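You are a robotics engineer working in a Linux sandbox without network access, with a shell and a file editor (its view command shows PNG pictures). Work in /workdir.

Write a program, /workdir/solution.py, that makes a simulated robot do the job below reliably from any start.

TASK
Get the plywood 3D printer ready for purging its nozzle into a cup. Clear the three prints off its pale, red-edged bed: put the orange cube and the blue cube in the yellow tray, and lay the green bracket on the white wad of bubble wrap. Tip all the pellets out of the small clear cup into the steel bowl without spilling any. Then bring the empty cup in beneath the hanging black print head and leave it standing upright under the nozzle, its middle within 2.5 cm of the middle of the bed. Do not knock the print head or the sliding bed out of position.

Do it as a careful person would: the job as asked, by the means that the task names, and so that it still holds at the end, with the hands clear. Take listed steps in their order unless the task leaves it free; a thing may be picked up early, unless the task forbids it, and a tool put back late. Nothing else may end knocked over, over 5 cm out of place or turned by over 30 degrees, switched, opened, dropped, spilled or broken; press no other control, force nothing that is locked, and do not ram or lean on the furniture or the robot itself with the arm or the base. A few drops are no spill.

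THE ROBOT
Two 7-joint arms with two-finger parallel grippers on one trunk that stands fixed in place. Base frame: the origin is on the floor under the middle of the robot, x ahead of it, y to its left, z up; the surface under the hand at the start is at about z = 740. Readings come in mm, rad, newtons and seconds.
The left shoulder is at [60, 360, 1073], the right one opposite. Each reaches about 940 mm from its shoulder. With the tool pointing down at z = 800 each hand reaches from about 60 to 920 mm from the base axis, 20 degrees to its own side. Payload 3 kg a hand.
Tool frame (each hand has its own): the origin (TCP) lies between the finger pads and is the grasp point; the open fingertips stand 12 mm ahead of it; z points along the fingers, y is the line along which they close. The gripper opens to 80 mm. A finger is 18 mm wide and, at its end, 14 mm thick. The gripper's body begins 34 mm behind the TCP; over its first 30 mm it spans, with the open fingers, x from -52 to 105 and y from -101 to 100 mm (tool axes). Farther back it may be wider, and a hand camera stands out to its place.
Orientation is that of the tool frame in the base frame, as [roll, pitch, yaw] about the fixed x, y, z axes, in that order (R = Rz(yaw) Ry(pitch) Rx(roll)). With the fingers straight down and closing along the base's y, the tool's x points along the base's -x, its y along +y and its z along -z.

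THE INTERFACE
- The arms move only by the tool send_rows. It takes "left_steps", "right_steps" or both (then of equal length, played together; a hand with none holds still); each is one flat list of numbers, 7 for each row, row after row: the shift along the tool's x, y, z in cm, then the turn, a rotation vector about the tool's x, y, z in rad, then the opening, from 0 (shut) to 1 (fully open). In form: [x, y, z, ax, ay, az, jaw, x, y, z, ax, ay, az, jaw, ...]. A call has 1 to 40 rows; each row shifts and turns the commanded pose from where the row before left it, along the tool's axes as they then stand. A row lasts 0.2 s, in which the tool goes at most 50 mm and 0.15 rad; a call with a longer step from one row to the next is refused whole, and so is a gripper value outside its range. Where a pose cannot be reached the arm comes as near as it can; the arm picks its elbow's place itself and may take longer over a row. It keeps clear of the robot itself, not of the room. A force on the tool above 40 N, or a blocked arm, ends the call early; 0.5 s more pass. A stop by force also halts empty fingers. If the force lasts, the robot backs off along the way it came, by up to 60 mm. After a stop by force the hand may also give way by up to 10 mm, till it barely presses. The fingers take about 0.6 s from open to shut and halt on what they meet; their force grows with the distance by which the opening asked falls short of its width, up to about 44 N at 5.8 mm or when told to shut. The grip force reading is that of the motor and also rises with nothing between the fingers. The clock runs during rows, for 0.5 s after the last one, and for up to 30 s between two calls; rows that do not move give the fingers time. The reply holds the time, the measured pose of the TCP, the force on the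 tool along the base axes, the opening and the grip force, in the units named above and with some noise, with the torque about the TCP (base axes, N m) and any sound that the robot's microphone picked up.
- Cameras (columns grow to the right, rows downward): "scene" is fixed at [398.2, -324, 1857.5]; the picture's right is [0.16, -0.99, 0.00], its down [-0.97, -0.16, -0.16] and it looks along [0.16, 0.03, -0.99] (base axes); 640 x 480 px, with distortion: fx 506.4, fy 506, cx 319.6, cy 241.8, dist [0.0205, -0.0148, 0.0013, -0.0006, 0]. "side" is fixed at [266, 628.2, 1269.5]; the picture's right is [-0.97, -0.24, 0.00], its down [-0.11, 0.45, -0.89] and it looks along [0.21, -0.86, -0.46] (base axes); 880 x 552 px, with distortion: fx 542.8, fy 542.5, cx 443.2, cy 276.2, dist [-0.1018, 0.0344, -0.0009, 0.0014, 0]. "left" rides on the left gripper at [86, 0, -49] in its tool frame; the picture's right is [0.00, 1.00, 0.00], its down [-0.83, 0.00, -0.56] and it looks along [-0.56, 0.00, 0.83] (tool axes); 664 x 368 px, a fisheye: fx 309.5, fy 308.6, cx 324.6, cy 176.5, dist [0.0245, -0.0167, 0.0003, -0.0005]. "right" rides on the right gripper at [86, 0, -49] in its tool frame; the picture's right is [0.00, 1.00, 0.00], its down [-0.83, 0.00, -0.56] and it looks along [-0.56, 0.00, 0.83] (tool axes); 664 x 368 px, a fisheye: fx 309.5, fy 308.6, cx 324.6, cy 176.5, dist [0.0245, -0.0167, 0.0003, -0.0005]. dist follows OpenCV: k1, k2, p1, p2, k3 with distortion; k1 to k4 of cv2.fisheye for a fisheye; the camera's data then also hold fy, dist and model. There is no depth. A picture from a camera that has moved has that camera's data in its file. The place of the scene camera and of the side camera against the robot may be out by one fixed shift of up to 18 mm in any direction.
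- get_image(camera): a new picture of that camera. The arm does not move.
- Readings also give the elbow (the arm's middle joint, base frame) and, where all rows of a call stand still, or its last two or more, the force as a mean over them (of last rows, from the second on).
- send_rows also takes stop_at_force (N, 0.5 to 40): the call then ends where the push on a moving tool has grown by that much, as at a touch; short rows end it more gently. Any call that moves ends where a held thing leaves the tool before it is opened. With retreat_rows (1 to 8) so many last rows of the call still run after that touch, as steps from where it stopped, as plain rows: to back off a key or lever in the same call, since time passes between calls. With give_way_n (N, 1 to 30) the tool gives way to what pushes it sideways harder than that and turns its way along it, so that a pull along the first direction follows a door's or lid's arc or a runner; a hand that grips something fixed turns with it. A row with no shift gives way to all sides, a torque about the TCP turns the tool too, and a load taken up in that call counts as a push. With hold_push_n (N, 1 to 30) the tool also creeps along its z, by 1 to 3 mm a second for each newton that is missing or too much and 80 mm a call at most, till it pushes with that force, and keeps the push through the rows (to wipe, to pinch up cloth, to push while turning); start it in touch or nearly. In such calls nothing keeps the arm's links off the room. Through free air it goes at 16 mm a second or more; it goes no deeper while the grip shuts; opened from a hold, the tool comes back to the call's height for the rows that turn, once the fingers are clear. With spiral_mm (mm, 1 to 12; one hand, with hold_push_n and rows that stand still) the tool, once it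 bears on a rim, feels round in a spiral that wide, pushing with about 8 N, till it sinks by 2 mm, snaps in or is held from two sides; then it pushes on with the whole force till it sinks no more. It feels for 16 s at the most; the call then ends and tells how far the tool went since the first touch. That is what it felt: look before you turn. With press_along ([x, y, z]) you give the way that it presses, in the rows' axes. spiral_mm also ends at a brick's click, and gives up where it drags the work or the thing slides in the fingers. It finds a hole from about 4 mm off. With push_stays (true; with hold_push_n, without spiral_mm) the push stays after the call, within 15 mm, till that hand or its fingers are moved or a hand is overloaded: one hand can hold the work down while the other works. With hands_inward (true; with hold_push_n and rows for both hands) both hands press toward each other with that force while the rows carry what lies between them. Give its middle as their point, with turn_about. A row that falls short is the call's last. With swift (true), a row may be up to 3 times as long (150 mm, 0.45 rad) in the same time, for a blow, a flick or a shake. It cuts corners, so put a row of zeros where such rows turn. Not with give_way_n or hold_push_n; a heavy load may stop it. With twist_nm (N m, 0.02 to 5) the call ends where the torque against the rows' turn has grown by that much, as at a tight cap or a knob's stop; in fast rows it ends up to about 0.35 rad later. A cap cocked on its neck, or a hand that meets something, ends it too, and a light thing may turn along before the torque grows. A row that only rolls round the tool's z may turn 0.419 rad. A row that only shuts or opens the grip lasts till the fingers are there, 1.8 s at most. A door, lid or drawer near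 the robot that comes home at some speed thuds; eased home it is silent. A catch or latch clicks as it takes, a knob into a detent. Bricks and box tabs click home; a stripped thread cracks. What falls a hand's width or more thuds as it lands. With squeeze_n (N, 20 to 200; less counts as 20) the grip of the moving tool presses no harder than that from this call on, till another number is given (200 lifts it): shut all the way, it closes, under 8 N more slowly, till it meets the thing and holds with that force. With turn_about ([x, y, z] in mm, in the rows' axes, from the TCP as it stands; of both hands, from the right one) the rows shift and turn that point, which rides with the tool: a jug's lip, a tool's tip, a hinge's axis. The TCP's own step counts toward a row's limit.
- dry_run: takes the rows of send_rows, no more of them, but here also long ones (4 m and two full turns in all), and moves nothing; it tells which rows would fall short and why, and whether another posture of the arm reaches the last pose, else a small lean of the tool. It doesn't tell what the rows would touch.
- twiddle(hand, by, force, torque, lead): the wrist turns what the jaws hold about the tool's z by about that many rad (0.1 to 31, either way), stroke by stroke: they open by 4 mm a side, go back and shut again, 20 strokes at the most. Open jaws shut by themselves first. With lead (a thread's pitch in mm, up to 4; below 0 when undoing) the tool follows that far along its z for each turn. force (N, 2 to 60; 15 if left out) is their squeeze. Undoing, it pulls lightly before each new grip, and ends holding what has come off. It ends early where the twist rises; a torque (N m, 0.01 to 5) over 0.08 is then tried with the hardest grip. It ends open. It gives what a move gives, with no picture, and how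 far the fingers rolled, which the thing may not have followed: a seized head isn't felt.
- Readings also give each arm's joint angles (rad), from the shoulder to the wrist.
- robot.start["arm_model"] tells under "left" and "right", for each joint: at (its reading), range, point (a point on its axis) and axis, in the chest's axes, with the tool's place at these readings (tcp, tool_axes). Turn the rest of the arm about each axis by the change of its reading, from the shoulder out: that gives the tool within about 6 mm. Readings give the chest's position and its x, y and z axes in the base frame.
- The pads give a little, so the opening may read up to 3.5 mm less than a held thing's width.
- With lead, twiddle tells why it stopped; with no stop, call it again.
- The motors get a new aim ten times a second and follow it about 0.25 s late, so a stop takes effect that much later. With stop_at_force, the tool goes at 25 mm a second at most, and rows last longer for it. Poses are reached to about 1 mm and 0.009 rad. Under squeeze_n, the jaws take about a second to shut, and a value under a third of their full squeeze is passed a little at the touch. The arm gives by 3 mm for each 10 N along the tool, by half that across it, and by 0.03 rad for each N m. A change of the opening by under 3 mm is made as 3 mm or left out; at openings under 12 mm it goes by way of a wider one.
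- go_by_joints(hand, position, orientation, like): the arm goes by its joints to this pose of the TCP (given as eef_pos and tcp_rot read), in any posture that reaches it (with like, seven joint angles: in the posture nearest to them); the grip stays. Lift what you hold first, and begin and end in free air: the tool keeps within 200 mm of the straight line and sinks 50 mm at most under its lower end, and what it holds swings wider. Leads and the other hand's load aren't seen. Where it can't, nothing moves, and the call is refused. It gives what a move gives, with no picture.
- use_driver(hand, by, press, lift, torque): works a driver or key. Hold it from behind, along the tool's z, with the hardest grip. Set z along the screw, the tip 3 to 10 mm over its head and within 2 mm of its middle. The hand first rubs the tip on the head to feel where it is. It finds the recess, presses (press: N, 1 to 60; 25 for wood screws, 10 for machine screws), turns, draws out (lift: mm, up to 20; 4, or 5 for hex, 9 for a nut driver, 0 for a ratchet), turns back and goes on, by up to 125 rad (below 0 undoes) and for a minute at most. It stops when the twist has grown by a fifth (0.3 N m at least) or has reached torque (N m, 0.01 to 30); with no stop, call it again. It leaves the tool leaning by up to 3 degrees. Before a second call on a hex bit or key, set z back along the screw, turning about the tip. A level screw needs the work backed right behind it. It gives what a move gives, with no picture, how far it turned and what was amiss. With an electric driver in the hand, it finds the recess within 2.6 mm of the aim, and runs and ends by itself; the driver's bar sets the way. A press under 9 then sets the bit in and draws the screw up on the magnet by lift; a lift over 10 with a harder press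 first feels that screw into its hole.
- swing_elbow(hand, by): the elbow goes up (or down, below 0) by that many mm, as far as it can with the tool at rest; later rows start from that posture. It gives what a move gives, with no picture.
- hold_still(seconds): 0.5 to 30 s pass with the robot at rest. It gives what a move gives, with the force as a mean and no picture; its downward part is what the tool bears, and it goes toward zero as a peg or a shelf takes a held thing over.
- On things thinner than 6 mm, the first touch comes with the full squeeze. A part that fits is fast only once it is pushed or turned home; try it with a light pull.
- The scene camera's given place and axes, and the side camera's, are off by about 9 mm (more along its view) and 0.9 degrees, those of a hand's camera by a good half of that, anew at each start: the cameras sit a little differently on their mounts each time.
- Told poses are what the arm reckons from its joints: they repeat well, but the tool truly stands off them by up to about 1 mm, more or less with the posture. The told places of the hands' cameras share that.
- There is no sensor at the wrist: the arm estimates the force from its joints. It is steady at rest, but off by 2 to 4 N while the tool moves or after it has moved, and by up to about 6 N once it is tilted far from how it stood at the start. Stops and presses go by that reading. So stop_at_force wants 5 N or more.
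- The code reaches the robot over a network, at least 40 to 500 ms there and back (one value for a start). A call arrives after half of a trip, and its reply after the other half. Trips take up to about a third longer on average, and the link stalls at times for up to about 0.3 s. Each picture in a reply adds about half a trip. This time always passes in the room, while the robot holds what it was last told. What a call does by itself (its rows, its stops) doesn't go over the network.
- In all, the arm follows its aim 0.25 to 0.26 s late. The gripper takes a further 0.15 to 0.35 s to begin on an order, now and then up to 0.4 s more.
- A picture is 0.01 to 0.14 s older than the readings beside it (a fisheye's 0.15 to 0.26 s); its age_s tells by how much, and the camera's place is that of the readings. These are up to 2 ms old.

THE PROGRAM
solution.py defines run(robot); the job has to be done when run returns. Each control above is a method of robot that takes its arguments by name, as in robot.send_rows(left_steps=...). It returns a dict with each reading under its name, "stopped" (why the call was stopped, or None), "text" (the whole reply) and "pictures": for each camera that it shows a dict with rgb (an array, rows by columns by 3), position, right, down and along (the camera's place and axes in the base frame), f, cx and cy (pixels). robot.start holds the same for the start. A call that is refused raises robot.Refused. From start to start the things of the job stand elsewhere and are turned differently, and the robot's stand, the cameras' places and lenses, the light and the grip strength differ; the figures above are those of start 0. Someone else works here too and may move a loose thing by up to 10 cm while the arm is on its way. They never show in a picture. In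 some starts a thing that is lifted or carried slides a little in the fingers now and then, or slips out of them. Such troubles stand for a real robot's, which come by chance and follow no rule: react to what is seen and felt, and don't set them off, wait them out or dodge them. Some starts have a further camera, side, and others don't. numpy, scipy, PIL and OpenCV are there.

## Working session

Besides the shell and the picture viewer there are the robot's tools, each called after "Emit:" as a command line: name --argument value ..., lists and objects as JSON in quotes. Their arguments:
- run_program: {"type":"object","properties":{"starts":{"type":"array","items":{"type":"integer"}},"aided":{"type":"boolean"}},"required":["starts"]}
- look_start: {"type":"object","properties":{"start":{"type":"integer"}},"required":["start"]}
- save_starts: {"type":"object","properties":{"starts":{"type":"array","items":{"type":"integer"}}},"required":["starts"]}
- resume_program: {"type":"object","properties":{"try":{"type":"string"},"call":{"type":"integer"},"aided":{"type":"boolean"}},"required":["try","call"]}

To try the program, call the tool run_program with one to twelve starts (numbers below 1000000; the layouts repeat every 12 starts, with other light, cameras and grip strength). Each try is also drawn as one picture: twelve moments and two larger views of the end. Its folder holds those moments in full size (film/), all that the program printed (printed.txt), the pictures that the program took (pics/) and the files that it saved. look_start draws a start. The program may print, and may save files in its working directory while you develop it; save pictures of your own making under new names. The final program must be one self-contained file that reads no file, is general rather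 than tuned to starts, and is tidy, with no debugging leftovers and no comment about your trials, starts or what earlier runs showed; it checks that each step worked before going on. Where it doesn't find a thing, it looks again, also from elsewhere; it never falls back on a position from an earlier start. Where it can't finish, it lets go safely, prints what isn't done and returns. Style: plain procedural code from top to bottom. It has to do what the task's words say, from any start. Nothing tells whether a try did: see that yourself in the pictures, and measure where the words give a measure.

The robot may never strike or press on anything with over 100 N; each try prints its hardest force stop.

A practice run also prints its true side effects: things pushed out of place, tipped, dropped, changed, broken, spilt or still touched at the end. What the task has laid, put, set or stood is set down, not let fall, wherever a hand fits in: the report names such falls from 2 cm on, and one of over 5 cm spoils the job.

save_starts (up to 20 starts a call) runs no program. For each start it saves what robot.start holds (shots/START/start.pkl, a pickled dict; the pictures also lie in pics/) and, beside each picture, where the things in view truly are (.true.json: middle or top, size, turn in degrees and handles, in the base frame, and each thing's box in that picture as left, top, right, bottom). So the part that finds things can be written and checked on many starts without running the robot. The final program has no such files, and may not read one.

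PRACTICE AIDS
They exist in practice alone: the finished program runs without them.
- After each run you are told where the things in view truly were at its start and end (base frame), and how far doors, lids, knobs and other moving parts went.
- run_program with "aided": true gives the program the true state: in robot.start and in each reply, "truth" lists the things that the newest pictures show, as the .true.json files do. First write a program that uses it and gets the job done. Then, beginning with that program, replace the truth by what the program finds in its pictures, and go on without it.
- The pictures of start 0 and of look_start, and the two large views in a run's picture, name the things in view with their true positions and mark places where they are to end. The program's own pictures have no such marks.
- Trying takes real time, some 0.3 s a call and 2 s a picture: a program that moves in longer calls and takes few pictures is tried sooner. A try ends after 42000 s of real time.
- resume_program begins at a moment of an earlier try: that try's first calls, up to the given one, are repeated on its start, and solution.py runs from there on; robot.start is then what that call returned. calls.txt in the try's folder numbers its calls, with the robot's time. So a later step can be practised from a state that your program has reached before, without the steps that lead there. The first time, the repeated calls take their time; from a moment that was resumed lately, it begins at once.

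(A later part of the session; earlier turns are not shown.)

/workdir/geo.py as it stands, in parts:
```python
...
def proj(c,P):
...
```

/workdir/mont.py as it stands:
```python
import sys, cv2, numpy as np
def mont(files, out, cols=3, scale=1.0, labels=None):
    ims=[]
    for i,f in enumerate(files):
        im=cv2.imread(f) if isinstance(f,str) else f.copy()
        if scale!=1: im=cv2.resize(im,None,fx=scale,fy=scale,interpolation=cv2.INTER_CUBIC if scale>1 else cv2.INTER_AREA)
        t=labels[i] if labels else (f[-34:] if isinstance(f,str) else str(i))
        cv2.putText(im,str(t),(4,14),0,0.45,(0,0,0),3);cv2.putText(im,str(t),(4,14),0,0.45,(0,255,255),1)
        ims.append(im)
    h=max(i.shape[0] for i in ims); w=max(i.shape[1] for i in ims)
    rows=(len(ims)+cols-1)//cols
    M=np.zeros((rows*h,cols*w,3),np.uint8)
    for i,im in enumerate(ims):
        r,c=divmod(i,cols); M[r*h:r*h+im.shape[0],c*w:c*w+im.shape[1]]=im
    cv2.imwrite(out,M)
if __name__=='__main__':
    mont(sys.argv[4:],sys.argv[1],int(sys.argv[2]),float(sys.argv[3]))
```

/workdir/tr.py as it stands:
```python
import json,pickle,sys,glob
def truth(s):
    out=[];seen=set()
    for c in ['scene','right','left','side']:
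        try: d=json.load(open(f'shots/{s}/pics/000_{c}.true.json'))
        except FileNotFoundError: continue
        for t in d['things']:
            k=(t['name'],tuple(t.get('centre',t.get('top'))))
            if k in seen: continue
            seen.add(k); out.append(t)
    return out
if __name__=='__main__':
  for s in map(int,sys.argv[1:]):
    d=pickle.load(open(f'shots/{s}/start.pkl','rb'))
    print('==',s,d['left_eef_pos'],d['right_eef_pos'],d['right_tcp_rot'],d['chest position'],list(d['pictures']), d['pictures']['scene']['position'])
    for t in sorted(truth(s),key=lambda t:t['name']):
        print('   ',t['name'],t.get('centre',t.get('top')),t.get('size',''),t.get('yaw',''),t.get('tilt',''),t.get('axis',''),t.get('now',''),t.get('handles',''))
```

```bash
cd /workdir && ls runs/005_start0 runs/005_start0/pics | head -100 && ls runs/004_start0/pics && python3 tr.py 0 1 2 3 4 5 6 7 8 9 10 11
```

```text
runs/005_start0:
calls.txt
exp1.pkl
film
film.png
pics
printed.txt
solution.py

runs/005_start0/pics:
000_left.json
000_left.png
000_right.json
000_right.png
000_scene.json
000_scene.png
000_side.json
000_side.png
004_right.json
004_right.png
009_right.json
009_right.png
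012_right.json
012_right.png
014_right.json
014_right.png
017_right.json
017_right.png
019_right.json
019_right.png
020_side.json
020_side.png
022_right.json
022_right.png
026_right.json
026_right.png
027_side.json
027_side.png
029_right.json
029_right.png
032_right.json
032_right.png
034_right.json
034_right.png
035_left.json
035_left.png
036_scene.json
036_scene.png
038_right.json
038_right.png
039_scene.json
039_scene.png
041_right.json
041_right.png
043_right.json
043_right.png
046_right.json
046_right.png
048_right.json
048_right.png
050_right.json
050_right.png
052_left.json
052_left.png
053_scene.json
053_scene.png
054_side.json
054_side.png
056_right.json
056_right.png
000_left.json
000_left.png
000_right.json
000_right.png
000_scene.json
000_scene.png
000_side.json
000_side.png
002_left.json
002_left.png
006_right.json
006_right.png
014_right.json
014_right.png
020_right.json
020_right.png
031_right.json
031_right.png
036_right.json
036_right.png
039_right.json
039_right.png
040_side.json
040_side.png
041_scene.json
041_scene.png
045_right.json
045_right.png
046_side.json
046_side.png
065_side.json
065_side.png
081_right.json
081_right.png
== 0 [333.6, -40.0, 1152.8] [294.8, -385.3, 1166.0] [-3.14, 0.002, -3.141] [0.1, -0.0, 1072.9] ['scene', 'right', 'left', 'side'] [ 398.2 -324.  1857.5]
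    bike desk [178.0, -750.0, 1136.0]    [0.0, -0.29, 0.96] -0.0 [[122.0, -1006.0, 1155.0]]
    bike load selector dial [286.0, -591.0, 1100.0]    [-0.14, -0.99, 0.0] 0.0 [[286.0, -588.0, 1100.0]]
    kitting tray floor [492.0, 109.0, 743.0] [176.0, 116.0] 10.0    
    pellet cup [497.0, -181.0, 780.0] [64.0, 62.0, 80.0] 168.0 0   
    plywood printer bed [795.0, -455.0, 804.0]    [-1.0, 0.0, 0.0] 60.0 [[655.0, -455.0, 807.0]]
    printed bracket [692.0, -355.0, 832.0] [30.0, 44.0, 40.0] 4.0 0   
    small carton [521.0, -362.0, 782.0] [130.0, 70.0, 85.0] -90.0 0   
    sorting bowl [455.0, -59.0, 763.0] [120.0, 117.0, 46.0] 95.0 0   
    test cube [818.0, -481.0, 827.0] [30.0, 30.0, 30.0] 43.0 0   
    test cube [797.0, -538.0, 827.0] [30.0, 30.0, 30.0] -7.0 0   
    wad of bubble wrap [387.0, -484.0, 775.0] [230.0, 130.0, 70.0] -98.0 0   
== 1 [405.3, -68.6, 1125.9] [268.7, -404.2, 1118.7] [3.141, 0.002, -3.142] [-0.0, -0.2, 1073.0] ['scene', 'right', 'left', 'side'] [  89.3  -95.1 1803.7]
    bike desk [78.0, -750.0, 1136.0]    [0.0, -0.29, 0.96] -0.0 [[22.0, -1006.0, 1155.0]]
    bike load selector dial [186.0, -591.0, 1100.0]    [-0.14, -0.99, 0.0] 0.0 [[186.0, -588.0, 1100.0]]
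    kitting tray [319.0, 118.0, 755.0] [200.0, 140.0, 30.0] -161.0 0   
    kitting tray floor [319.0, 118.0, 743.0] [176.0, 116.0] -161.0    
    packed sleeping bag [835.0, 0.0, 1103.0] [293.0, 435.0, 290.0] -90.0 0   
    pellet cup [258.0, -209.0, 780.0] [64.0, 62.0, 80.0] -103.0 0   
    plywood printer bed [695.0, -455.0, 804.0]    [-1.0, 0.0, 0.0] 60.0 [[555.0, -455.0, 807.0]]
    plywood printer gantry [709.0, -460.0, 1130.0]    [0.0, 0.0, 1.0] 240.0 
    plywood printer power switch [739.0, -283.0, 1034.0]    [0.0, 1.0, 0.0] -0.0 [[732.0, -283.0, 1031.0]]
    plywood printer print head [676.0, -455.0, 1132.0]    [0.0, -1.0, 0.0] 0.0 
    printed bracket [764.0, -413.0, 832.0] [30.0, 44.0, 40.0] 88.0 0   
    small carton [421.0, -362.0, 782.0] [130.0, 70.0, 85.0] -90.0 0   
    sorting bowl [332.0, -84.0, 763.0] [120.0, 117.0, 46.0] -6.0 0   
    test cube [581.0, -491.0, 827.0] [30.0, 30.0, 30.0] 76.0 0   
    test cube [619.0, -387.0, 827.0] [30.0, 30.0, 30.0] -43.0 0   
    wad of bubble wrap [301.0, -406.0, 775.0] [230.0, 130.0, 70.0] -88.0 0   
== 2 [604.8, 42.2, 1089.9] [342.6, -409.8, 1160.4] [3.142, 0.0, 3.141] [0.1, -0.1, 1073.0] ['scene', 'right', 'left', 'side'] [ 260.  -108.7 1837.6]
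    bike desk [128.0, -700.0, 1136.0]    [0.0, -0.29, 0.96] -0.0 [[72.0, -956.0, 1155.0]]
    bike load selector dial [236.0, -541.0, 1100.0]    [-0.14, -0.99, 0.0] 0.0 [[236.0, -538.0, 1100.0]]
    camping carton [845.0, 70.0, 849.0] [330.0, 380.0, 218.0] -90.0 0   
    filament feed tube [536.0, -729.0, 1250.0]      
    kitting tray [470.0, 180.0, 755.0] [200.0, 140.0, 30.0] 0.0 0   
    kitting tray floor [470.0, 180.0, 743.0] [176.0, 116.0] 0.0    
    packed sleeping bag [885.0, 50.0, 1103.0] [293.0, 435.0, 290.0] -90.0 0   
    pellet cup [460.0, -167.0, 780.0] [64.0, 62.0, 80.0] -35.0 0   
    plywood printer bed [745.0, -405.0, 804.0]    [-1.0, 0.0, 0.0] 60.0 [[605.0, -405.0, 807.0]]
    plywood printer power switch [789.0, -233.0, 1034.0]    [0.0, 1.0, 0.0] -0.0 [[782.0, -233.0, 1031.0]]
    plywood printer print head [726.0, -405.0, 1132.0]    [0.0, -1.0, 0.0] 0.0 
    printed bracket [788.0, -364.0, 832.0] [30.0, 44.0, 40.0] -5.0 0   
    sorting bowl [359.0, 35.0, 763.0] [120.0, 117.0, 46.0] 91.0 0   
    test cube [726.0, -316.0, 827.0] [30.0, 30.0, 30.0] -112.0 0   
    test cube [722.0, -486.0, 827.0] [30.0, 30.0, 30.0] -169.0 0   
    wad of bubble wrap [337.0, -434.0, 775.0] [230.0, 130.0, 70.0] -98.0 0   
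== 3 [334.4, -29.1, 1147.8] [343.6, -441.8, 1101.8] [3.142, -0.002, -3.14] [0.1, 0.1, 1073.1] ['scene', 'right', 'left', 'side'] [ 536.5   -7.6 2201.1]
    bike desk [128.0, -750.0, 1136.0]    [0.0, -0.29, 0.96] -0.0 [[72.0, -1006.0, 1155.0]]
    bike load selector dial [236.0, -591.0, 1100.0]    [-0.14, -0.99, 0.0] 0.0 [[236.0, -588.0, 1100.0]]
    ear muffs [535.0, -623.0, 809.0] [117.0, 75.0, 138.0] -20.0 0   
    filament feed tube [536.0, -779.0, 1250.0]      
    kitting tray floor [470.0, 130.0, 743.0] [176.0, 116.0] 0.0    
    pellet cup [414.0, -223.0, 780.0] [64.0, 62.0, 80.0] 16.0 0   
    plywood printer bed [745.0, -455.0, 804.0]    [-1.0, 0.0, 0.0] 60.0 [[605.0, -455.0, 807.0]]
    plywood printer gantry [759.0, -460.0, 1130.0]    [0.0, 0.0, 1.0] 240.0 
    plywood printer print head [726.0, -455.0, 1132.0]    [0.0, -1.0, 0.0] 0.0 
    printed bracket [772.0, -422.0, 832.0] [30.0, 44.0, 40.0] -89.0 0   
    small carton [471.0, -362.0, 782.0] [130.0, 70.0, 85.0] -90.0 0   
    sorting bowl [427.0, -78.0, 763.0] [120.0, 117.0, 46.0] 151.0 0   
    tape roll [436.0, -628.0, 752.0] [92.0, 92.0, 24.0] -90.0 0   
    test cube [739.0, -486.0, 827.0] [30.0, 30.0, 30.0] 166.0 0   
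    test cube [705.0, -569.0, 827.0] [30.0, 30.0, 30.0] -29.0 0   
    wad of bubble wrap [337.0, -484.0, 775.0] [230.0, 130.0, 70.0] -98.0 0   
== 4 [484.5, 24.5, 1057.1] [475.2, -512.5, 1153.5] [3.141, 0.0, -3.142] [-0.0, -0.1, 1072.9] ['scene', 'right', 'left', 'side'] [ 307.1  -81.9 2234.3]
    bike load selector dial [236.0, -541.0, 1100.0]    [-0.14, -0.99, 0.0] 0.0 [[236.0, -538.0, 1100.0]]
    ear muffs [535.0, -573.0, 809.0] [117.0, 75.0, 138.0] -20.0 0   
    enclosure left door [412.0, -809.0, 964.0]    [0.0, 0.0, -1.0] 41.0 [[343.0, -888.0, 1080.0]]
    filament feed tube [536.0, -729.0, 1250.0]      
    kitting tray [362.0, 189.0, 755.0] [200.0, 140.0, 30.0] 8.0 0   
    kitting tray floor [362.0, 189.0, 743.0] [176.0, 116.0] 8.0    
    pellet cup [337.0, -1.0, 780.0] [64.0, 62.0, 80.0] 36.0 0   
    plywood printer bed [745.0, -405.0, 804.0]    [-1.0, 0.0, 0.0] 60.0 [[605.0, -405.0, 807.0]]
    plywood printer gantry [759.0, -410.0, 1130.0]    [0.0, 0.0, 1.0] 240.0 
    plywood printer print head [726.0, -405.0, 1132.0]    [0.0, -1.0, 0.0] 0.0 
    printed bracket [738.0, -337.0, 832.0] [30.0, 44.0, 40.0] 154.0 0   
    safety glasses [599.0, -850.0, 1262.0] [134.0, 71.0, 44.0] -20.0 0   
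    sorting bowl [470.0, -31.0, 763.0] [120.0, 117.0, 46.0] 74.0 0   
    test cube [697.0, -522.0, 827.0] [30.0, 30.0, 30.0] 120.0 0   
    test cube [716.0, -421.0, 827.0] [30.0, 30.0, 30.0] -35.0 0   
    wad of bubble wrap [337.0, -434.0, 775.0] [230.0, 130.0, 70.0] -98.0 0   
== 5 [409.0, -36.3, 1057.4] [330.6, -354.7, 1138.8] [3.141, -0.002, 3.14] [-0.1, 0.1, 1073.0] ['scene', 'right', 'left', 'side'] [ 672.3  124.6 1819.2]
    bike desk [128.0, -700.0, 1136.0]    [0.0, -0.29, 0.96] -0.0 [[72.0, -956.0, 1155.0]]
    bike load selector dial [236.0, -541.0, 1100.0]    [-0.14, -0.99, 0.0] 0.0 [[236.0, -538.0, 1100.0]]
    filament feed tube [536.0, -729.0, 1250.0]      
    kitting tray [470.0, 180.0, 755.0] [200.0, 140.0, 30.0] 0.0 0   
    kitting tray floor [470.0, 180.0, 743.0] [176.0, 116.0] 0.0    
    pellet cup [464.0, -140.0, 780.0] [64.0, 62.0, 80.0] -107.0 0   
    plywood printer bed [745.0, -405.0, 804.0]    [-1.0, 0.0, 0.0] 60.0 [[605.0, -405.0, 807.0]]
    plywood printer gantry [759.0, -410.0, 1130.0]    [0.0, 0.0, 1.0] 240.0 
    plywood printer power switch [789.0, -233.0, 1034.0]    [0.0, 1.0, 0.0] -0.0 [[782.0, -233.0, 1031.0]]
    plywood printer print head [726.0, -405.0, 1132.0]    [0.0, -1.0, 0.0] 0.0 
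    printed bracket [691.0, -397.0, 832.0] [30.0, 44.0, 40.0] -155.0 0   
    small carton [471.0, -312.0, 782.0] [130.0, 70.0, 85.0] -90.0 0   
    sorting bowl [379.0, 23.0, 763.0] [120.0, 117.0, 46.0] -166.0 0   
    test cube [749.0, -365.0, 827.0] [30.0, 30.0, 30.0] 0.0 0   
    test cube [800.0, -443.0, 827.0] [30.0, 30.0, 30.0] -2.0 0   
    wad of bubble wrap [337.0, -434.0, 775.0] [230.0, 130.0, 70.0] -98.0 0   
== 6 [610.6, 9.4, 1156.4] [424.4, -401.1, 1136.7] [3.142, -0.002, -3.14] [0.1, -0.1, 1072.8] ['scene', 'right', 'left', 'side'] [ 475.8 -260.3 1858.9]
    bike load selector dial [236.0, -541.0, 1100.0]    [-0.14, -0.99, 0.0] 0.0 [[236.0, -538.0, 1100.0]]
    camping carton [845.0, 70.0, 849.0] [330.0, 380.0, 218.0] -90.0 0   
    filament feed tube [536.0, -729.0, 1250.0]      
    kitting tray floor [418.0, 185.0, 743.0] [176.0, 116.0] -26.0    
    packed sleeping bag [885.0, 50.0, 1103.0] [293.0, 435.0, 290.0] -90.0 0   
    pellet cup [331.0, -115.0, 780.0] [64.0, 62.0, 80.0] -53.0 0   
    plywood printer bed [745.0, -405.0, 804.0]    [-1.0, 0.0, 0.0] 60.0 [[605.0, -405.0, 807.0]]
    plywood printer gantry [759.0, -410.0, 1130.0]    [0.0, 0.0, 1.0] 240.0 
    plywood printer power switch [789.0, -233.0, 1034.0]    [0.0, 1.0, 0.0] -0.0 [[782.0, -233.0, 1031.0]]
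    plywood printer print head [726.0, -405.0, 1132.0]    [0.0, -1.0, 0.0] 0.0 
    printed bracket [667.0, -340.0, 832.0] [30.0, 44.0, 40.0] -167.0 0   
    small carton [471.0, -312.0, 782.0] [130.0, 70.0, 85.0] -90.0 0   
    sorting bowl [470.0, -10.0, 763.0] [120.0, 117.0, 46.0] -90.0 0   
    test cube [778.0, -332.0, 827.0] [30.0, 30.0, 30.0] -82.0 0   
    test cube [663.0, -460.0, 827.0] [30.0, 30.0, 30.0] 52.0 0   
    wad of bubble wrap [337.0, -434.0, 775.0] [230.0, 130.0, 70.0] -98.0 0   
== 7 [332.9, -44.9, 1144.4] [323.3, -360.7, 1109.4] [3.141, 0.0, 3.141] [-0.1, -0.0, 1072.8] ['scene', 'right', 'left', 'side'] [ 537.4 -385.6 1820.6]
    bike desk [128.0, -700.0, 1136.0]    [0.0, -0.29, 0.96] -0.0 [[72.0, -956.0, 1155.0]]
    bike load selector dial [236.0, -541.0, 1100.0]    [-0.14, -0.99, 0.0] 0.0 [[236.0, -538.0, 1100.0]]
    ear muffs [535.0, -573.0, 809.0] [117.0, 75.0, 138.0] -20.0 0   
    kitting tray floor [471.0, 156.0, 743.0] [176.0, 116.0] 14.0    
    pellet cup [378.0, -221.0, 780.0] [64.0, 62.0, 80.0] 113.0 0   
    plywood printer bed [745.0, -405.0, 804.0]    [-1.0, 0.0, 0.0] 60.0 [[605.0, -405.0, 807.0]]
    plywood printer gantry [759.0, -410.0, 1130.0]    [0.0, 0.0, 1.0] 240.0 
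    plywood printer print head [726.0, -405.0, 1132.0]    [0.0, -1.0, 0.0] 0.0 
    printed bracket [759.0, -295.0, 832.0] [30.0, 44.0, 40.0] -60.0 0   
    small carton [471.0, -312.0, 782.0] [130.0, 70.0, 85.0] -90.0 0   
    sorting bowl [419.0, -32.0, 763.0] [120.0, 117.0, 46.0] 81.0 0   
    tape roll [436.0, -578.0, 752.0] [92.0, 92.0, 24.0] -90.0 0   
    test cube [736.0, -517.0, 827.0] [30.0, 30.0, 30.0] 89.0 0   
    test cube [787.0, -460.0, 827.0] [30.0, 30.0, 30.0] -37.0 0   
    used glove [296.0, -614.0, 746.0] [113.0, 76.0, 12.0] 110.0 1   
    wad of bubble wrap [337.0, -434.0, 775.0] [230.0, 130.0, 70.0] -98.0 0   
== 8 [553.6, -85.4, 1162.4] [359.7, -409.1, 1108.3] [-3.142, 0.0, 3.142] [0.2, -0.2, 1072.9] ['scene', 'right', 'left', 'side'] [ 327.1 -397.6 1870.2]
    camping carton [795.0, -30.0, 849.0] [330.0, 380.0, 218.0] -90.0 0   
    ear muffs [485.0, -673.0, 809.0] [117.0, 75.0, 138.0] -20.0 0   
    kitting tray floor [399.0, 99.0, 743.0] [176.0, 116.0] 20.0    
    packed sleeping bag [835.0, -50.0, 1103.0] [293.0, 435.0, 290.0] -90.0 0   
    pellet cup [348.0, -263.0, 780.0] [64.0, 62.0, 80.0] 93.0 0   
    plywood printer bed [695.0, -505.0, 804.0]    [-1.0, 0.0, 0.0] 60.0 [[555.0, -505.0, 807.0]]
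    plywood printer gantry [709.0, -510.0, 1130.0]    [0.0, 0.0, 1.0] 240.0 
    plywood printer power switch [739.0, -333.0, 1034.0]    [0.0, 1.0, 0.0] -0.0 [[732.0, -333.0, 1031.0]]
    plywood printer print head [676.0, -505.0, 1132.0]    [0.0, -1.0, 0.0] 0.0 
    printed bracket [587.0, -515.0, 832.0] [30.0, 44.0, 40.0] 14.0 0   
    small carton [421.0, -412.0, 782.0] [130.0, 70.0, 85.0] -90.0 0   
    sorting bowl [389.0, -96.0, 763.0] [120.0, 117.0, 46.0] 113.0 0   
    tape roll [386.0, -678.0, 752.0] [92.0, 92.0, 24.0] -90.0 0   
    test cube [768.0, -495.0, 827.0] [30.0, 30.0, 30.0] -7.0 0   
    test cube [710.0, -537.0, 827.0] [30.0, 30.0, 30.0] -168.0 0   
    wad of bubble wrap [287.0, -534.0, 775.0] [230.0, 130.0, 70.0] -98.0 0   
== 9 [485.2, -13.5, 1124.5] [365.7, -380.2, 1123.7] [3.141, 0.0, 3.141] [0.0, -0.0, 1073.1] ['scene', 'right', 'left', 'side'] [  99.2 -200.4 1768.5]
    bike desk [128.0, -750.0, 1136.0]    [0.0, -0.29, 0.96] -0.0 [[72.0, -1006.0, 1155.0]]
    bike load selector dial [236.0, -591.0, 1100.0]    [-0.14, -0.99, 0.0] 0.0 [[236.0, -588.0, 1100.0]]
    kitting tray [470.0, 130.0, 755.0] [200.0, 140.0, 30.0] 0.0 0   
    kitting tray floor [470.0, 130.0, 743.0] [176.0, 116.0] 0.0    
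    packed sleeping bag [885.0, 0.0, 1103.0] [293.0, 435.0, 290.0] -90.0 0   
    pellet cup [358.0, -18.0, 780.0] [64.0, 62.0, 80.0] 73.0 0   
    plywood printer bed [745.0, -455.0, 804.0]    [-1.0, 0.0, 0.0] 60.0 [[605.0, -455.0, 807.0]]
    plywood printer gantry [759.0, -460.0, 1130.0]    [0.0, 0.0, 1.0] 240.0 
    plywood printer power switch [789.0, -283.0, 1034.0]    [0.0, 1.0, 0.0] -0.0 [[782.0, -283.0, 1031.0]]
    plywood printer print head [726.0, -455.0, 1132.0]    [0.0, -1.0, 0.0] 0.0 
    printed bracket [646.0, -354.0, 832.0] [30.0, 44.0, 40.0] -57.0 0   
    small carton [471.0, -362.0, 782.0] [130.0, 70.0, 85.0] -90.0 0   
    sorting bowl [393.0, -190.0, 763.0] [120.0, 117.0, 46.0] -151.0 0   
    test cube [665.0, -411.0, 827.0] [30.0, 30.0, 30.0] 90.0 0   
    test cube [738.0, -369.0, 827.0] [30.0, 30.0, 30.0] -46.0 0   
    wad of bubble wrap [337.0, -484.0, 775.0] [230.0, 130.0, 70.0] -98.0 0   
== 10 [484.2, -24.6, 1109.4] [385.2, -352.0, 1107.5] [-3.141, 0.0, 3.141] [0.0, -0.0, 1073.0] ['scene', 'right', 'left', 'side'] [ 880.6 -368.5 2093.7]
    bike load selector dial [236.0, -541.0, 1100.0]    [-0.14, -0.99, 0.0] 0.0 [[236.0, -538.0, 1100.0]]
    ear muffs [535.0, -573.0, 809.0] [117.0, 75.0, 138.0] -20.0 0   
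    kitting tray [421.0, 168.0, 755.0] [200.0, 140.0, 30.0] -118.0 0   
    kitting tray floor [421.0, 168.0, 743.0] [176.0, 116.0] -118.0    
    packed sleeping bag [885.0, 50.0, 1103.0] [293.0, 435.0, 290.0] -90.0 0   
    pellet cup [324.0, -153.0, 780.0] [64.0, 62.0, 80.0] -47.0 0   
    plywood printer bed [745.0, -405.0, 804.0]    [-1.0, 0.0, 0.0] 60.0 [[605.0, -405.0, 807.0]]
    plywood printer gantry [759.0, -410.0, 1130.0]    [0.0, 0.0, 1.0] 240.0 
    plywood printer power switch [789.0, -233.0, 1034.0]    [0.0, 1.0, 0.0] -0.0 [[782.0, -233.0, 1031.0]]
    plywood printer print head [726.0, -405.0, 1132.0]    [0.0, -1.0, 0.0] 0.0 
    printed bracket [624.0, -417.0, 832.0] [30.0, 44.0, 40.0] -33.0 0   
    small carton [471.0, -312.0, 782.0] [130.0, 70.0, 85.0] -90.0 0   
    sorting bowl [466.0, -37.0, 763.0] [120.0, 117.0, 46.0] -170.0 0   
    test cube [750.0, -362.0, 827.0] [30.0, 30.0, 30.0] -56.0 0   
    test cube [668.0, -348.0, 827.0] [30.0, 30.0, 30.0] -76.0 0   
    wad of bubble wrap [337.0, -434.0, 775.0] [230.0, 130.0, 70.0] -98.0 0   
== 11 [484.0, -36.1, 1087.0] [455.5, -493.5, 1123.7] [3.141, -0.002, -3.142] [-0.1, -0.0, 1073.1] ['scene', 'right', 'left', 'side'] [ 329.2   76.1 1834.5]
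    bike load selector dial [186.0, -591.0, 1100.0]    [-0.14, -0.99, 0.0] 0.0 [[186.0, -588.0, 1100.0]]
    ear muffs [485.0, -623.0, 809.0] [117.0, 75.0, 138.0] -20.0 0   
    filament feed tube [486.0, -779.0, 1250.0]      
    kitting tray floor [397.0, 147.0, 743.0] [176.0, 116.0] -174.0    
    packed sleeping bag [835.0, 0.0, 1103.0] [293.0, 435.0, 290.0] -90.0 0   
    pellet cup [349.0, -216.0, 780.0] [64.0, 62.0, 80.0] -105.0 0   
    plywood printer bed [695.0, -455.0, 804.0]    [-1.0, 0.0, 0.0] 60.0 [[555.0, -455.0, 807.0]]
    plywood printer gantry [709.0, -460.0, 1130.0]    [0.0, 0.0, 1.0] 240.0 
    plywood printer home button [745.0, -595.0, 1237.0]    [1.0, 0.0, 0.0] -0.0 [[742.0, -595.0, 1237.0]]
    plywood printer power switch [739.0, -283.0, 1034.0]    [0.0, 1.0, 0.0] -0.0 [[732.0, -283.0, 1031.0]]
    plywood printer print head [676.0, -455.0, 1132.0]    [0.0, -1.0, 0.0] 0.0 
    printed bracket [578.0, -509.0, 832.0] [30.0, 44.0, 40.0] -95.0 0   
    sorting bowl [406.0, -38.0, 763.0] [120.0, 117.0, 46.0] -128.0 0   
    test cube [663.0, -473.0, 827.0] [30.0, 30.0, 30.0] 67.0 0   
    test cube [676.0, -549.0, 827.0] [30.0, 30.0, 30.0] 124.0 0   
    wad of bubble wrap [287.0, -484.0, 775.0] [230.0, 130.0, 70.0] -98.0 0   
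```

View /workdir/start0/pics/000_side.png

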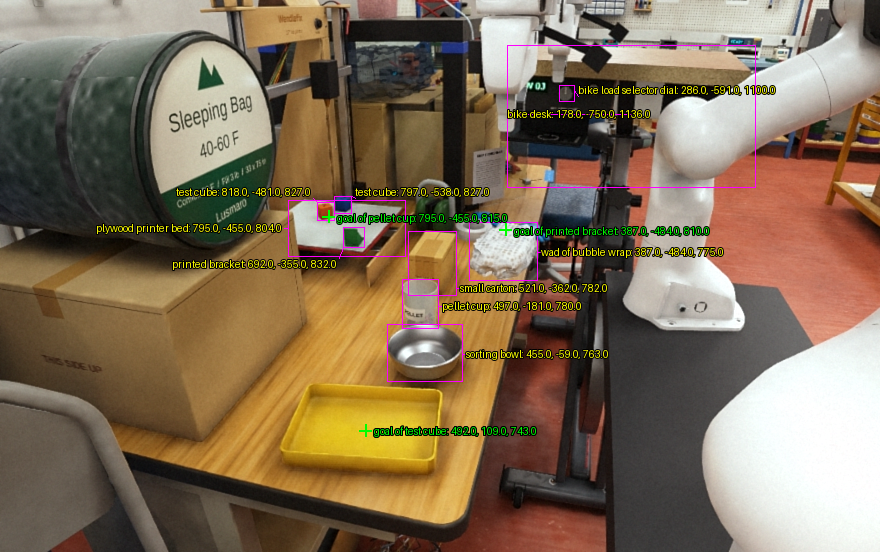

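```bash
cd /workdir && python3 mont.py tmp/m.png 2 1 runs/005_start0/pics/{004,009,012,014,017,019}_right.png runs/004_start0/pics/{006,014}_right.png && python3 mont.py tmp/m2.png 2 1 runs/005_start0/pics/{020,027,054}_side.png runs/005_start0/pics/053_scene.png
```

```text
(no output)
```

View /workdir/tmp/m.png

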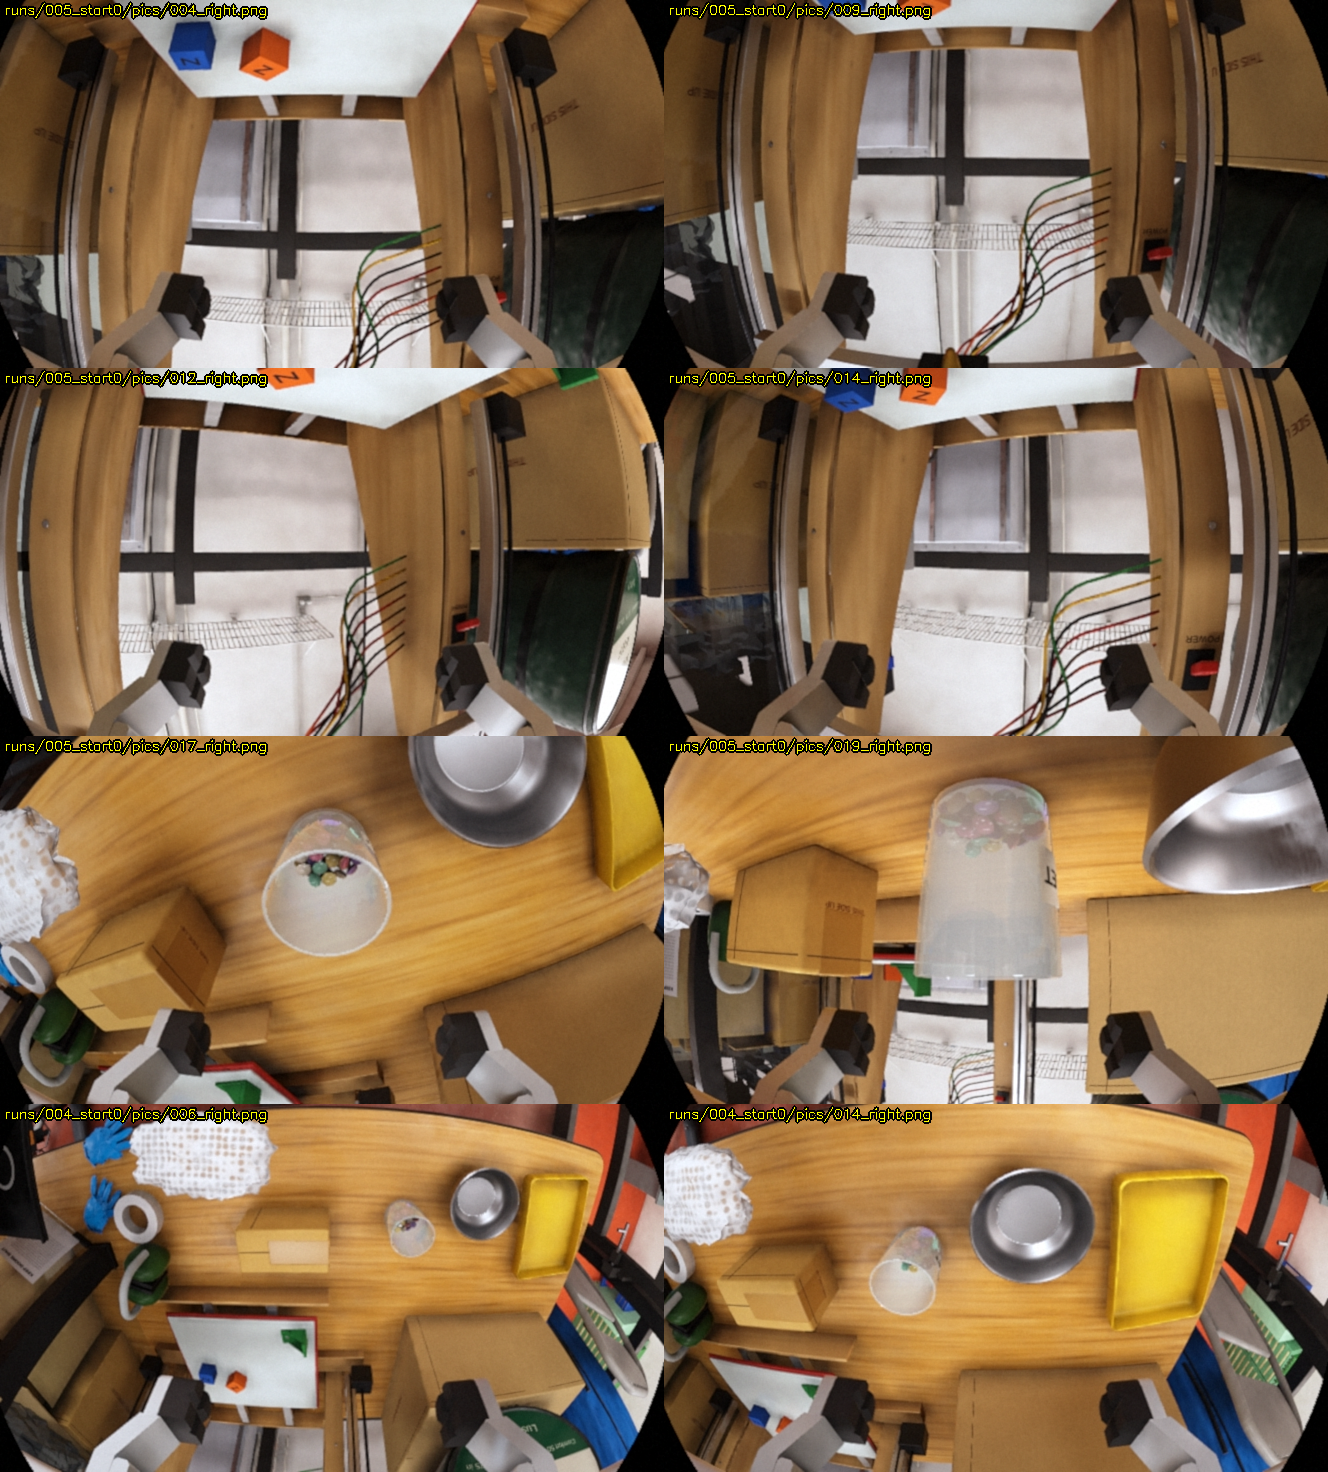

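View /workdir/tmp/m2.png

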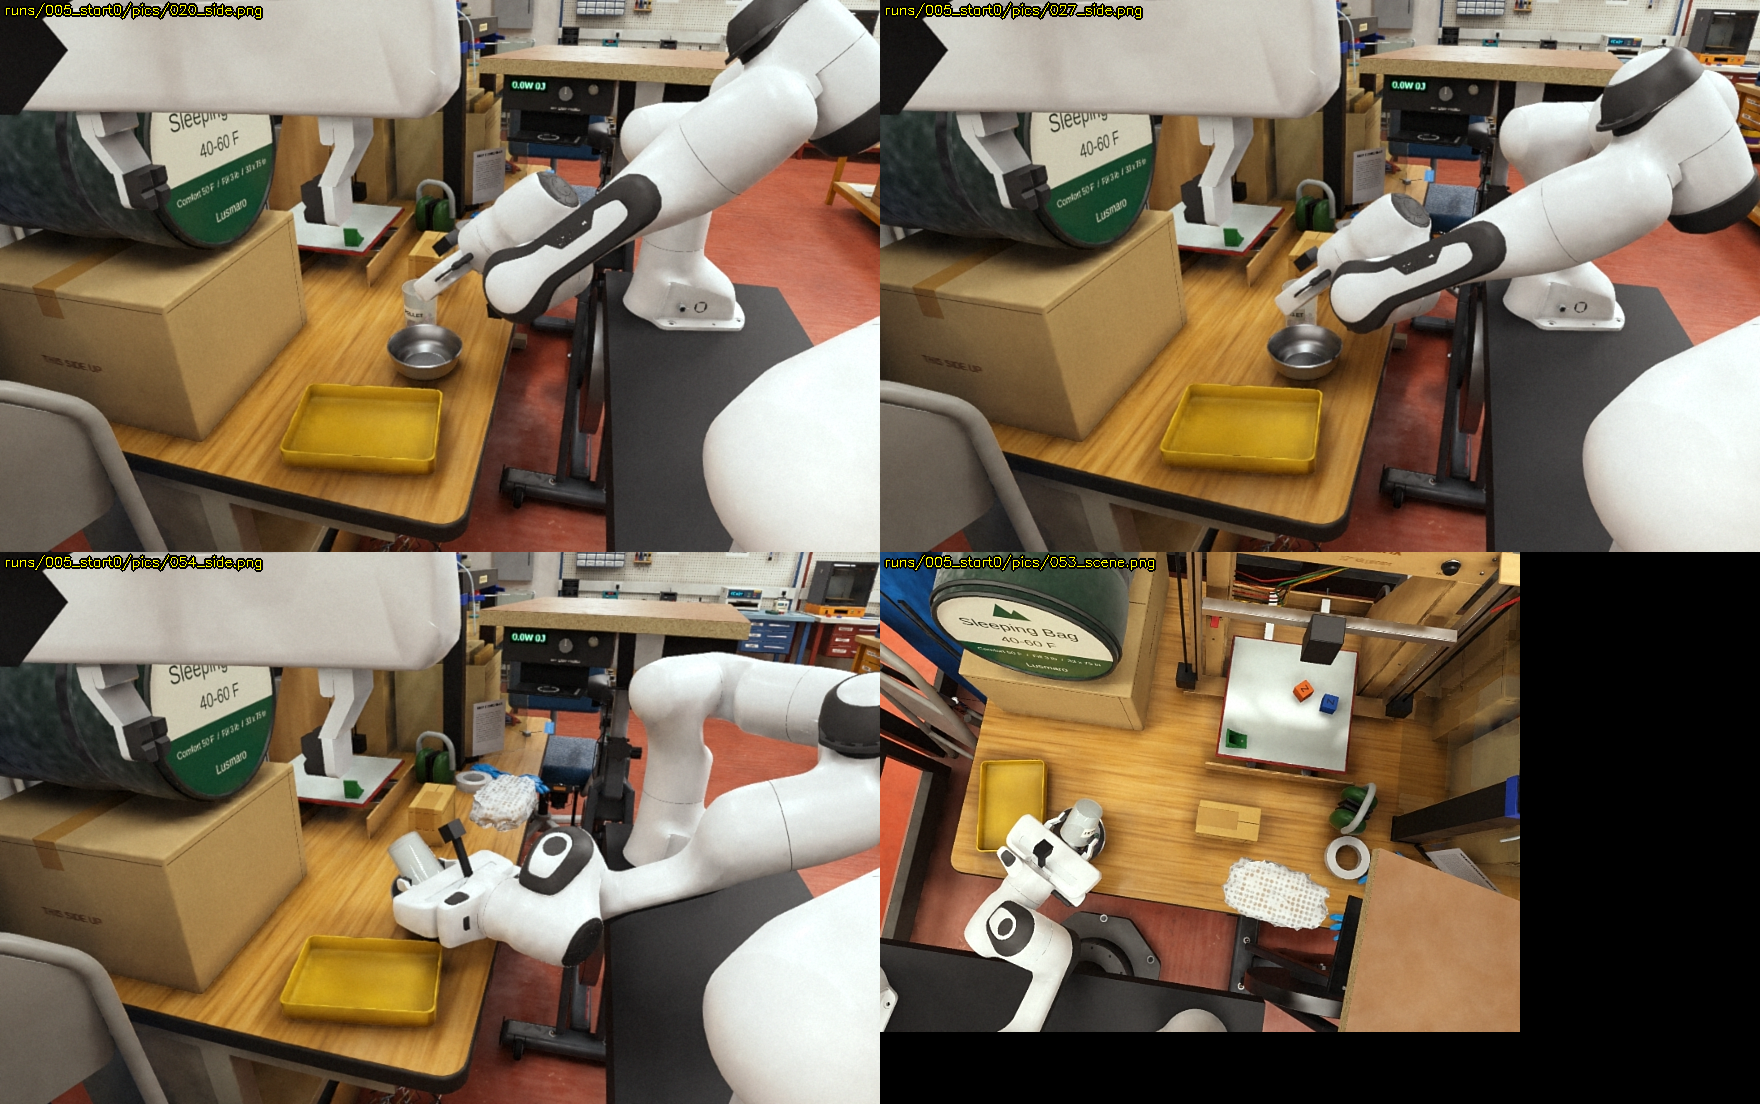

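```bash
cd /workdir && cat > z1.py <<'E'
import cv2,pickle,numpy as np
from mont import mont
from geo import *
from scipy.spatial.transform import Rotation as Ro
log,pics,_=pickle.load(open('runs/005_start0/exp1.pkl','rb'))
out=[]
for c,p,r,t in pics:
    if c in('side',) or (c in('left','scene') and r['time']>60):
        cam={k:(np.array(v,float) if k in('position','right','down','along','dist') else v) for k,v in p.items()}
        P=np.array(r['right_eef_pos']);R=Ro.from_euler('xyz',r['right_tcp_rot']).as_matrix()
        u,v=proj(cam,P+R@[0,0,-50])[0].astype(int); w=70
        im=cv2.copyMakeBorder(p['rgb'][:,:,::-1],w,w,w,w,0)[v:v+2*w,u:u+2*w]; im=cv2.resize(im,None,fx=4,fy=4,interpolation=cv2.INTER_CUBIC)
        for loc,col in(([0,0,0],(0,0,255)),([-52,0,-50],(0,255,0)),([86,0,-49],(255,0,0))):
            q=(proj(cam,P+R@loc)[0]-[u-w,v-w])*4; cv2.circle(im,tuple(q.astype(int)),4,col,-1)
        out.append(im); print(c,r['time'],P,r['right_wrist_force'],[(x['name'],x['centre'],x['tilt']) for x in t if 'bowl' in x['name']])
mont(out,'tmp/m.png',3)
E
python3 z1.py; tail -22 runs/005_start0/printed.txt | cut -c1-260
```

```text
side 23.9 [ 457.5 -166.7  845. ] [1.0, -0.6, 2.1] [('sorting bowl', [455.0, -59.0, 763.0], 0)]
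side 28.9 [ 494.1 -180.8  805. ] [0.0, -0.4, 1.3] [('sorting bowl', [455.0, -59.0, 763.0], 0)]
side 53.6 [453.9 -58.8 826. ] [-0.3, -1.2, 2.5] [('sorting bowl', [453.0, -58.0, 773.0], 17)]
right [492. -80. 870. 330.  10.   0.] t 39.3 err [ 0.5 -0.2 -0. ] None [ 1.65  0.43 -0.98  2.39  0.42  0.48 -2.28] [0.8, -0.2, -0.6] 62.8 17.3 {}
    [('pellet cup', [508.0, -90.0, 853.0], 55), ('sorting bowl', [455.0, -59.0, 763.0], 0)]
    [('pellet cup', [508.0, -90.0, 853.0], 55), ('sorting bowl', [455.0, -59.0, 763.0], 0)]
    [('pellet cup', [508.0, -90.0, 853.0], 55), ('sorting bowl', [455.0, -59.0, 763.0], 0)]
right [484. -76. 845. 330.  30.   0.] t 41.7 err [-0.4 -0.1  0.5] None [ 1.9   0.72 -1.08  2.46  0.38  0.27 -2.03] [0.8, -0.9, -0.1] 62.8 17.9 {}
    [('pellet cup', [503.0, -88.0, 836.0], 75), ('sorting bowl', [455.0, -59.0, 763.0], 0)]
    [('pellet cup', [503.0, -88.0, 836.0], 75), ('sorting bowl', [455.0, -59.0, 763.0], 0)]
right [477. -72. 830. 330.  45.   0.] t 44.4 err [ 0.3  0.9 -0.3] None [ 2.06  1.02 -1.1   2.46  0.4   0.22 -1.82] [1.6, 0.1, -0.2] 62.7 17.1 {}
    [('pellet cup', [498.0, -84.0, 827.0], 90), ('sorting bowl', [455.0, -59.0, 763.0], 0)]
right [471. -68. 825. 330.  55.   0.] t 46.5 err [-0.5 -0.3  0.4] None [ 2.18  1.22 -1.11  2.45  0.44  0.26 -1.72] [-0.4, -1.0, 1.6] 62.7 17.0 {}
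    [('pellet cup', [493.0, -82.0, 827.0], 99), ('sorting bowl', [455.0, -59.0, 763.0], 0)]
right [466. -65. 823. 330.  65.   0.] t 48.6 err [ 0.1  0.1 -0.1] None [ 2.29  1.43 -1.11  2.43  0.42  0.33 -1.58] [0.5, -0.2, 0.7] 62.7 17.2 {}
    [('pellet cup', [487.0, -78.0, 829.0], 110), ('sorting bowl', [455.0, -59.0, 763.0], 0)]
right [460. -62. 823. 330.  75.   0.] t 51.5 err [-0.1  0.3  0.5] None [ 2.27  1.37 -1.12  2.4  -0.17  0.41 -1.06] [-1.2, -0.2, 4.0] 62.5 17.6 {}
    [('pellet cup', [480.0, -74.0, 833.0], 120), ('sorting bowl', [455.0, -59.0, 763.0], 0)]
right [454. -59. 826. 330.  85.   0.] t 53.6 err [-0.4 -0.2 -0.4] None [ 2.34  1.5  -1.1   2.35 -0.22  0.55 -0.96] [-0.3, -1.2, 2.5] 62.5 16.6 {}
    [('pellet cup', [472.0, -69.0, 840.0], 130), ('sorting bowl', [453.0, -58.0, 773.0], 17)]
    [('pellet cup', [472.0, -69.0, 840.0], 130), ('sorting bowl', [453.0, -58.0, 773.0], 17)]
    [('pellet cup', [472.0, -69.0, 840.0], 130), ('sorting bowl', [453.0, -58.0, 773.0], 17)]
    [('pellet cup', [472.0, -69.0, 840.0], 130), ('sorting bowl', [453.0, -58.0, 773.0], 17)]
right [494. -82. 894. 330.   0.   0.] t 57.8 err [ 0.5 -0.  -0.3] None [ 1.2   0.23 -0.62  2.34  0.25  0.62 -2.23] [1.4, 1.1, -2.3] 62.5 16.7 {}
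    [('pellet cup', [508.0, -90.0, 874.0], 45), ('sorting bowl', [460.0, -62.0, 763.0], 0)]
```

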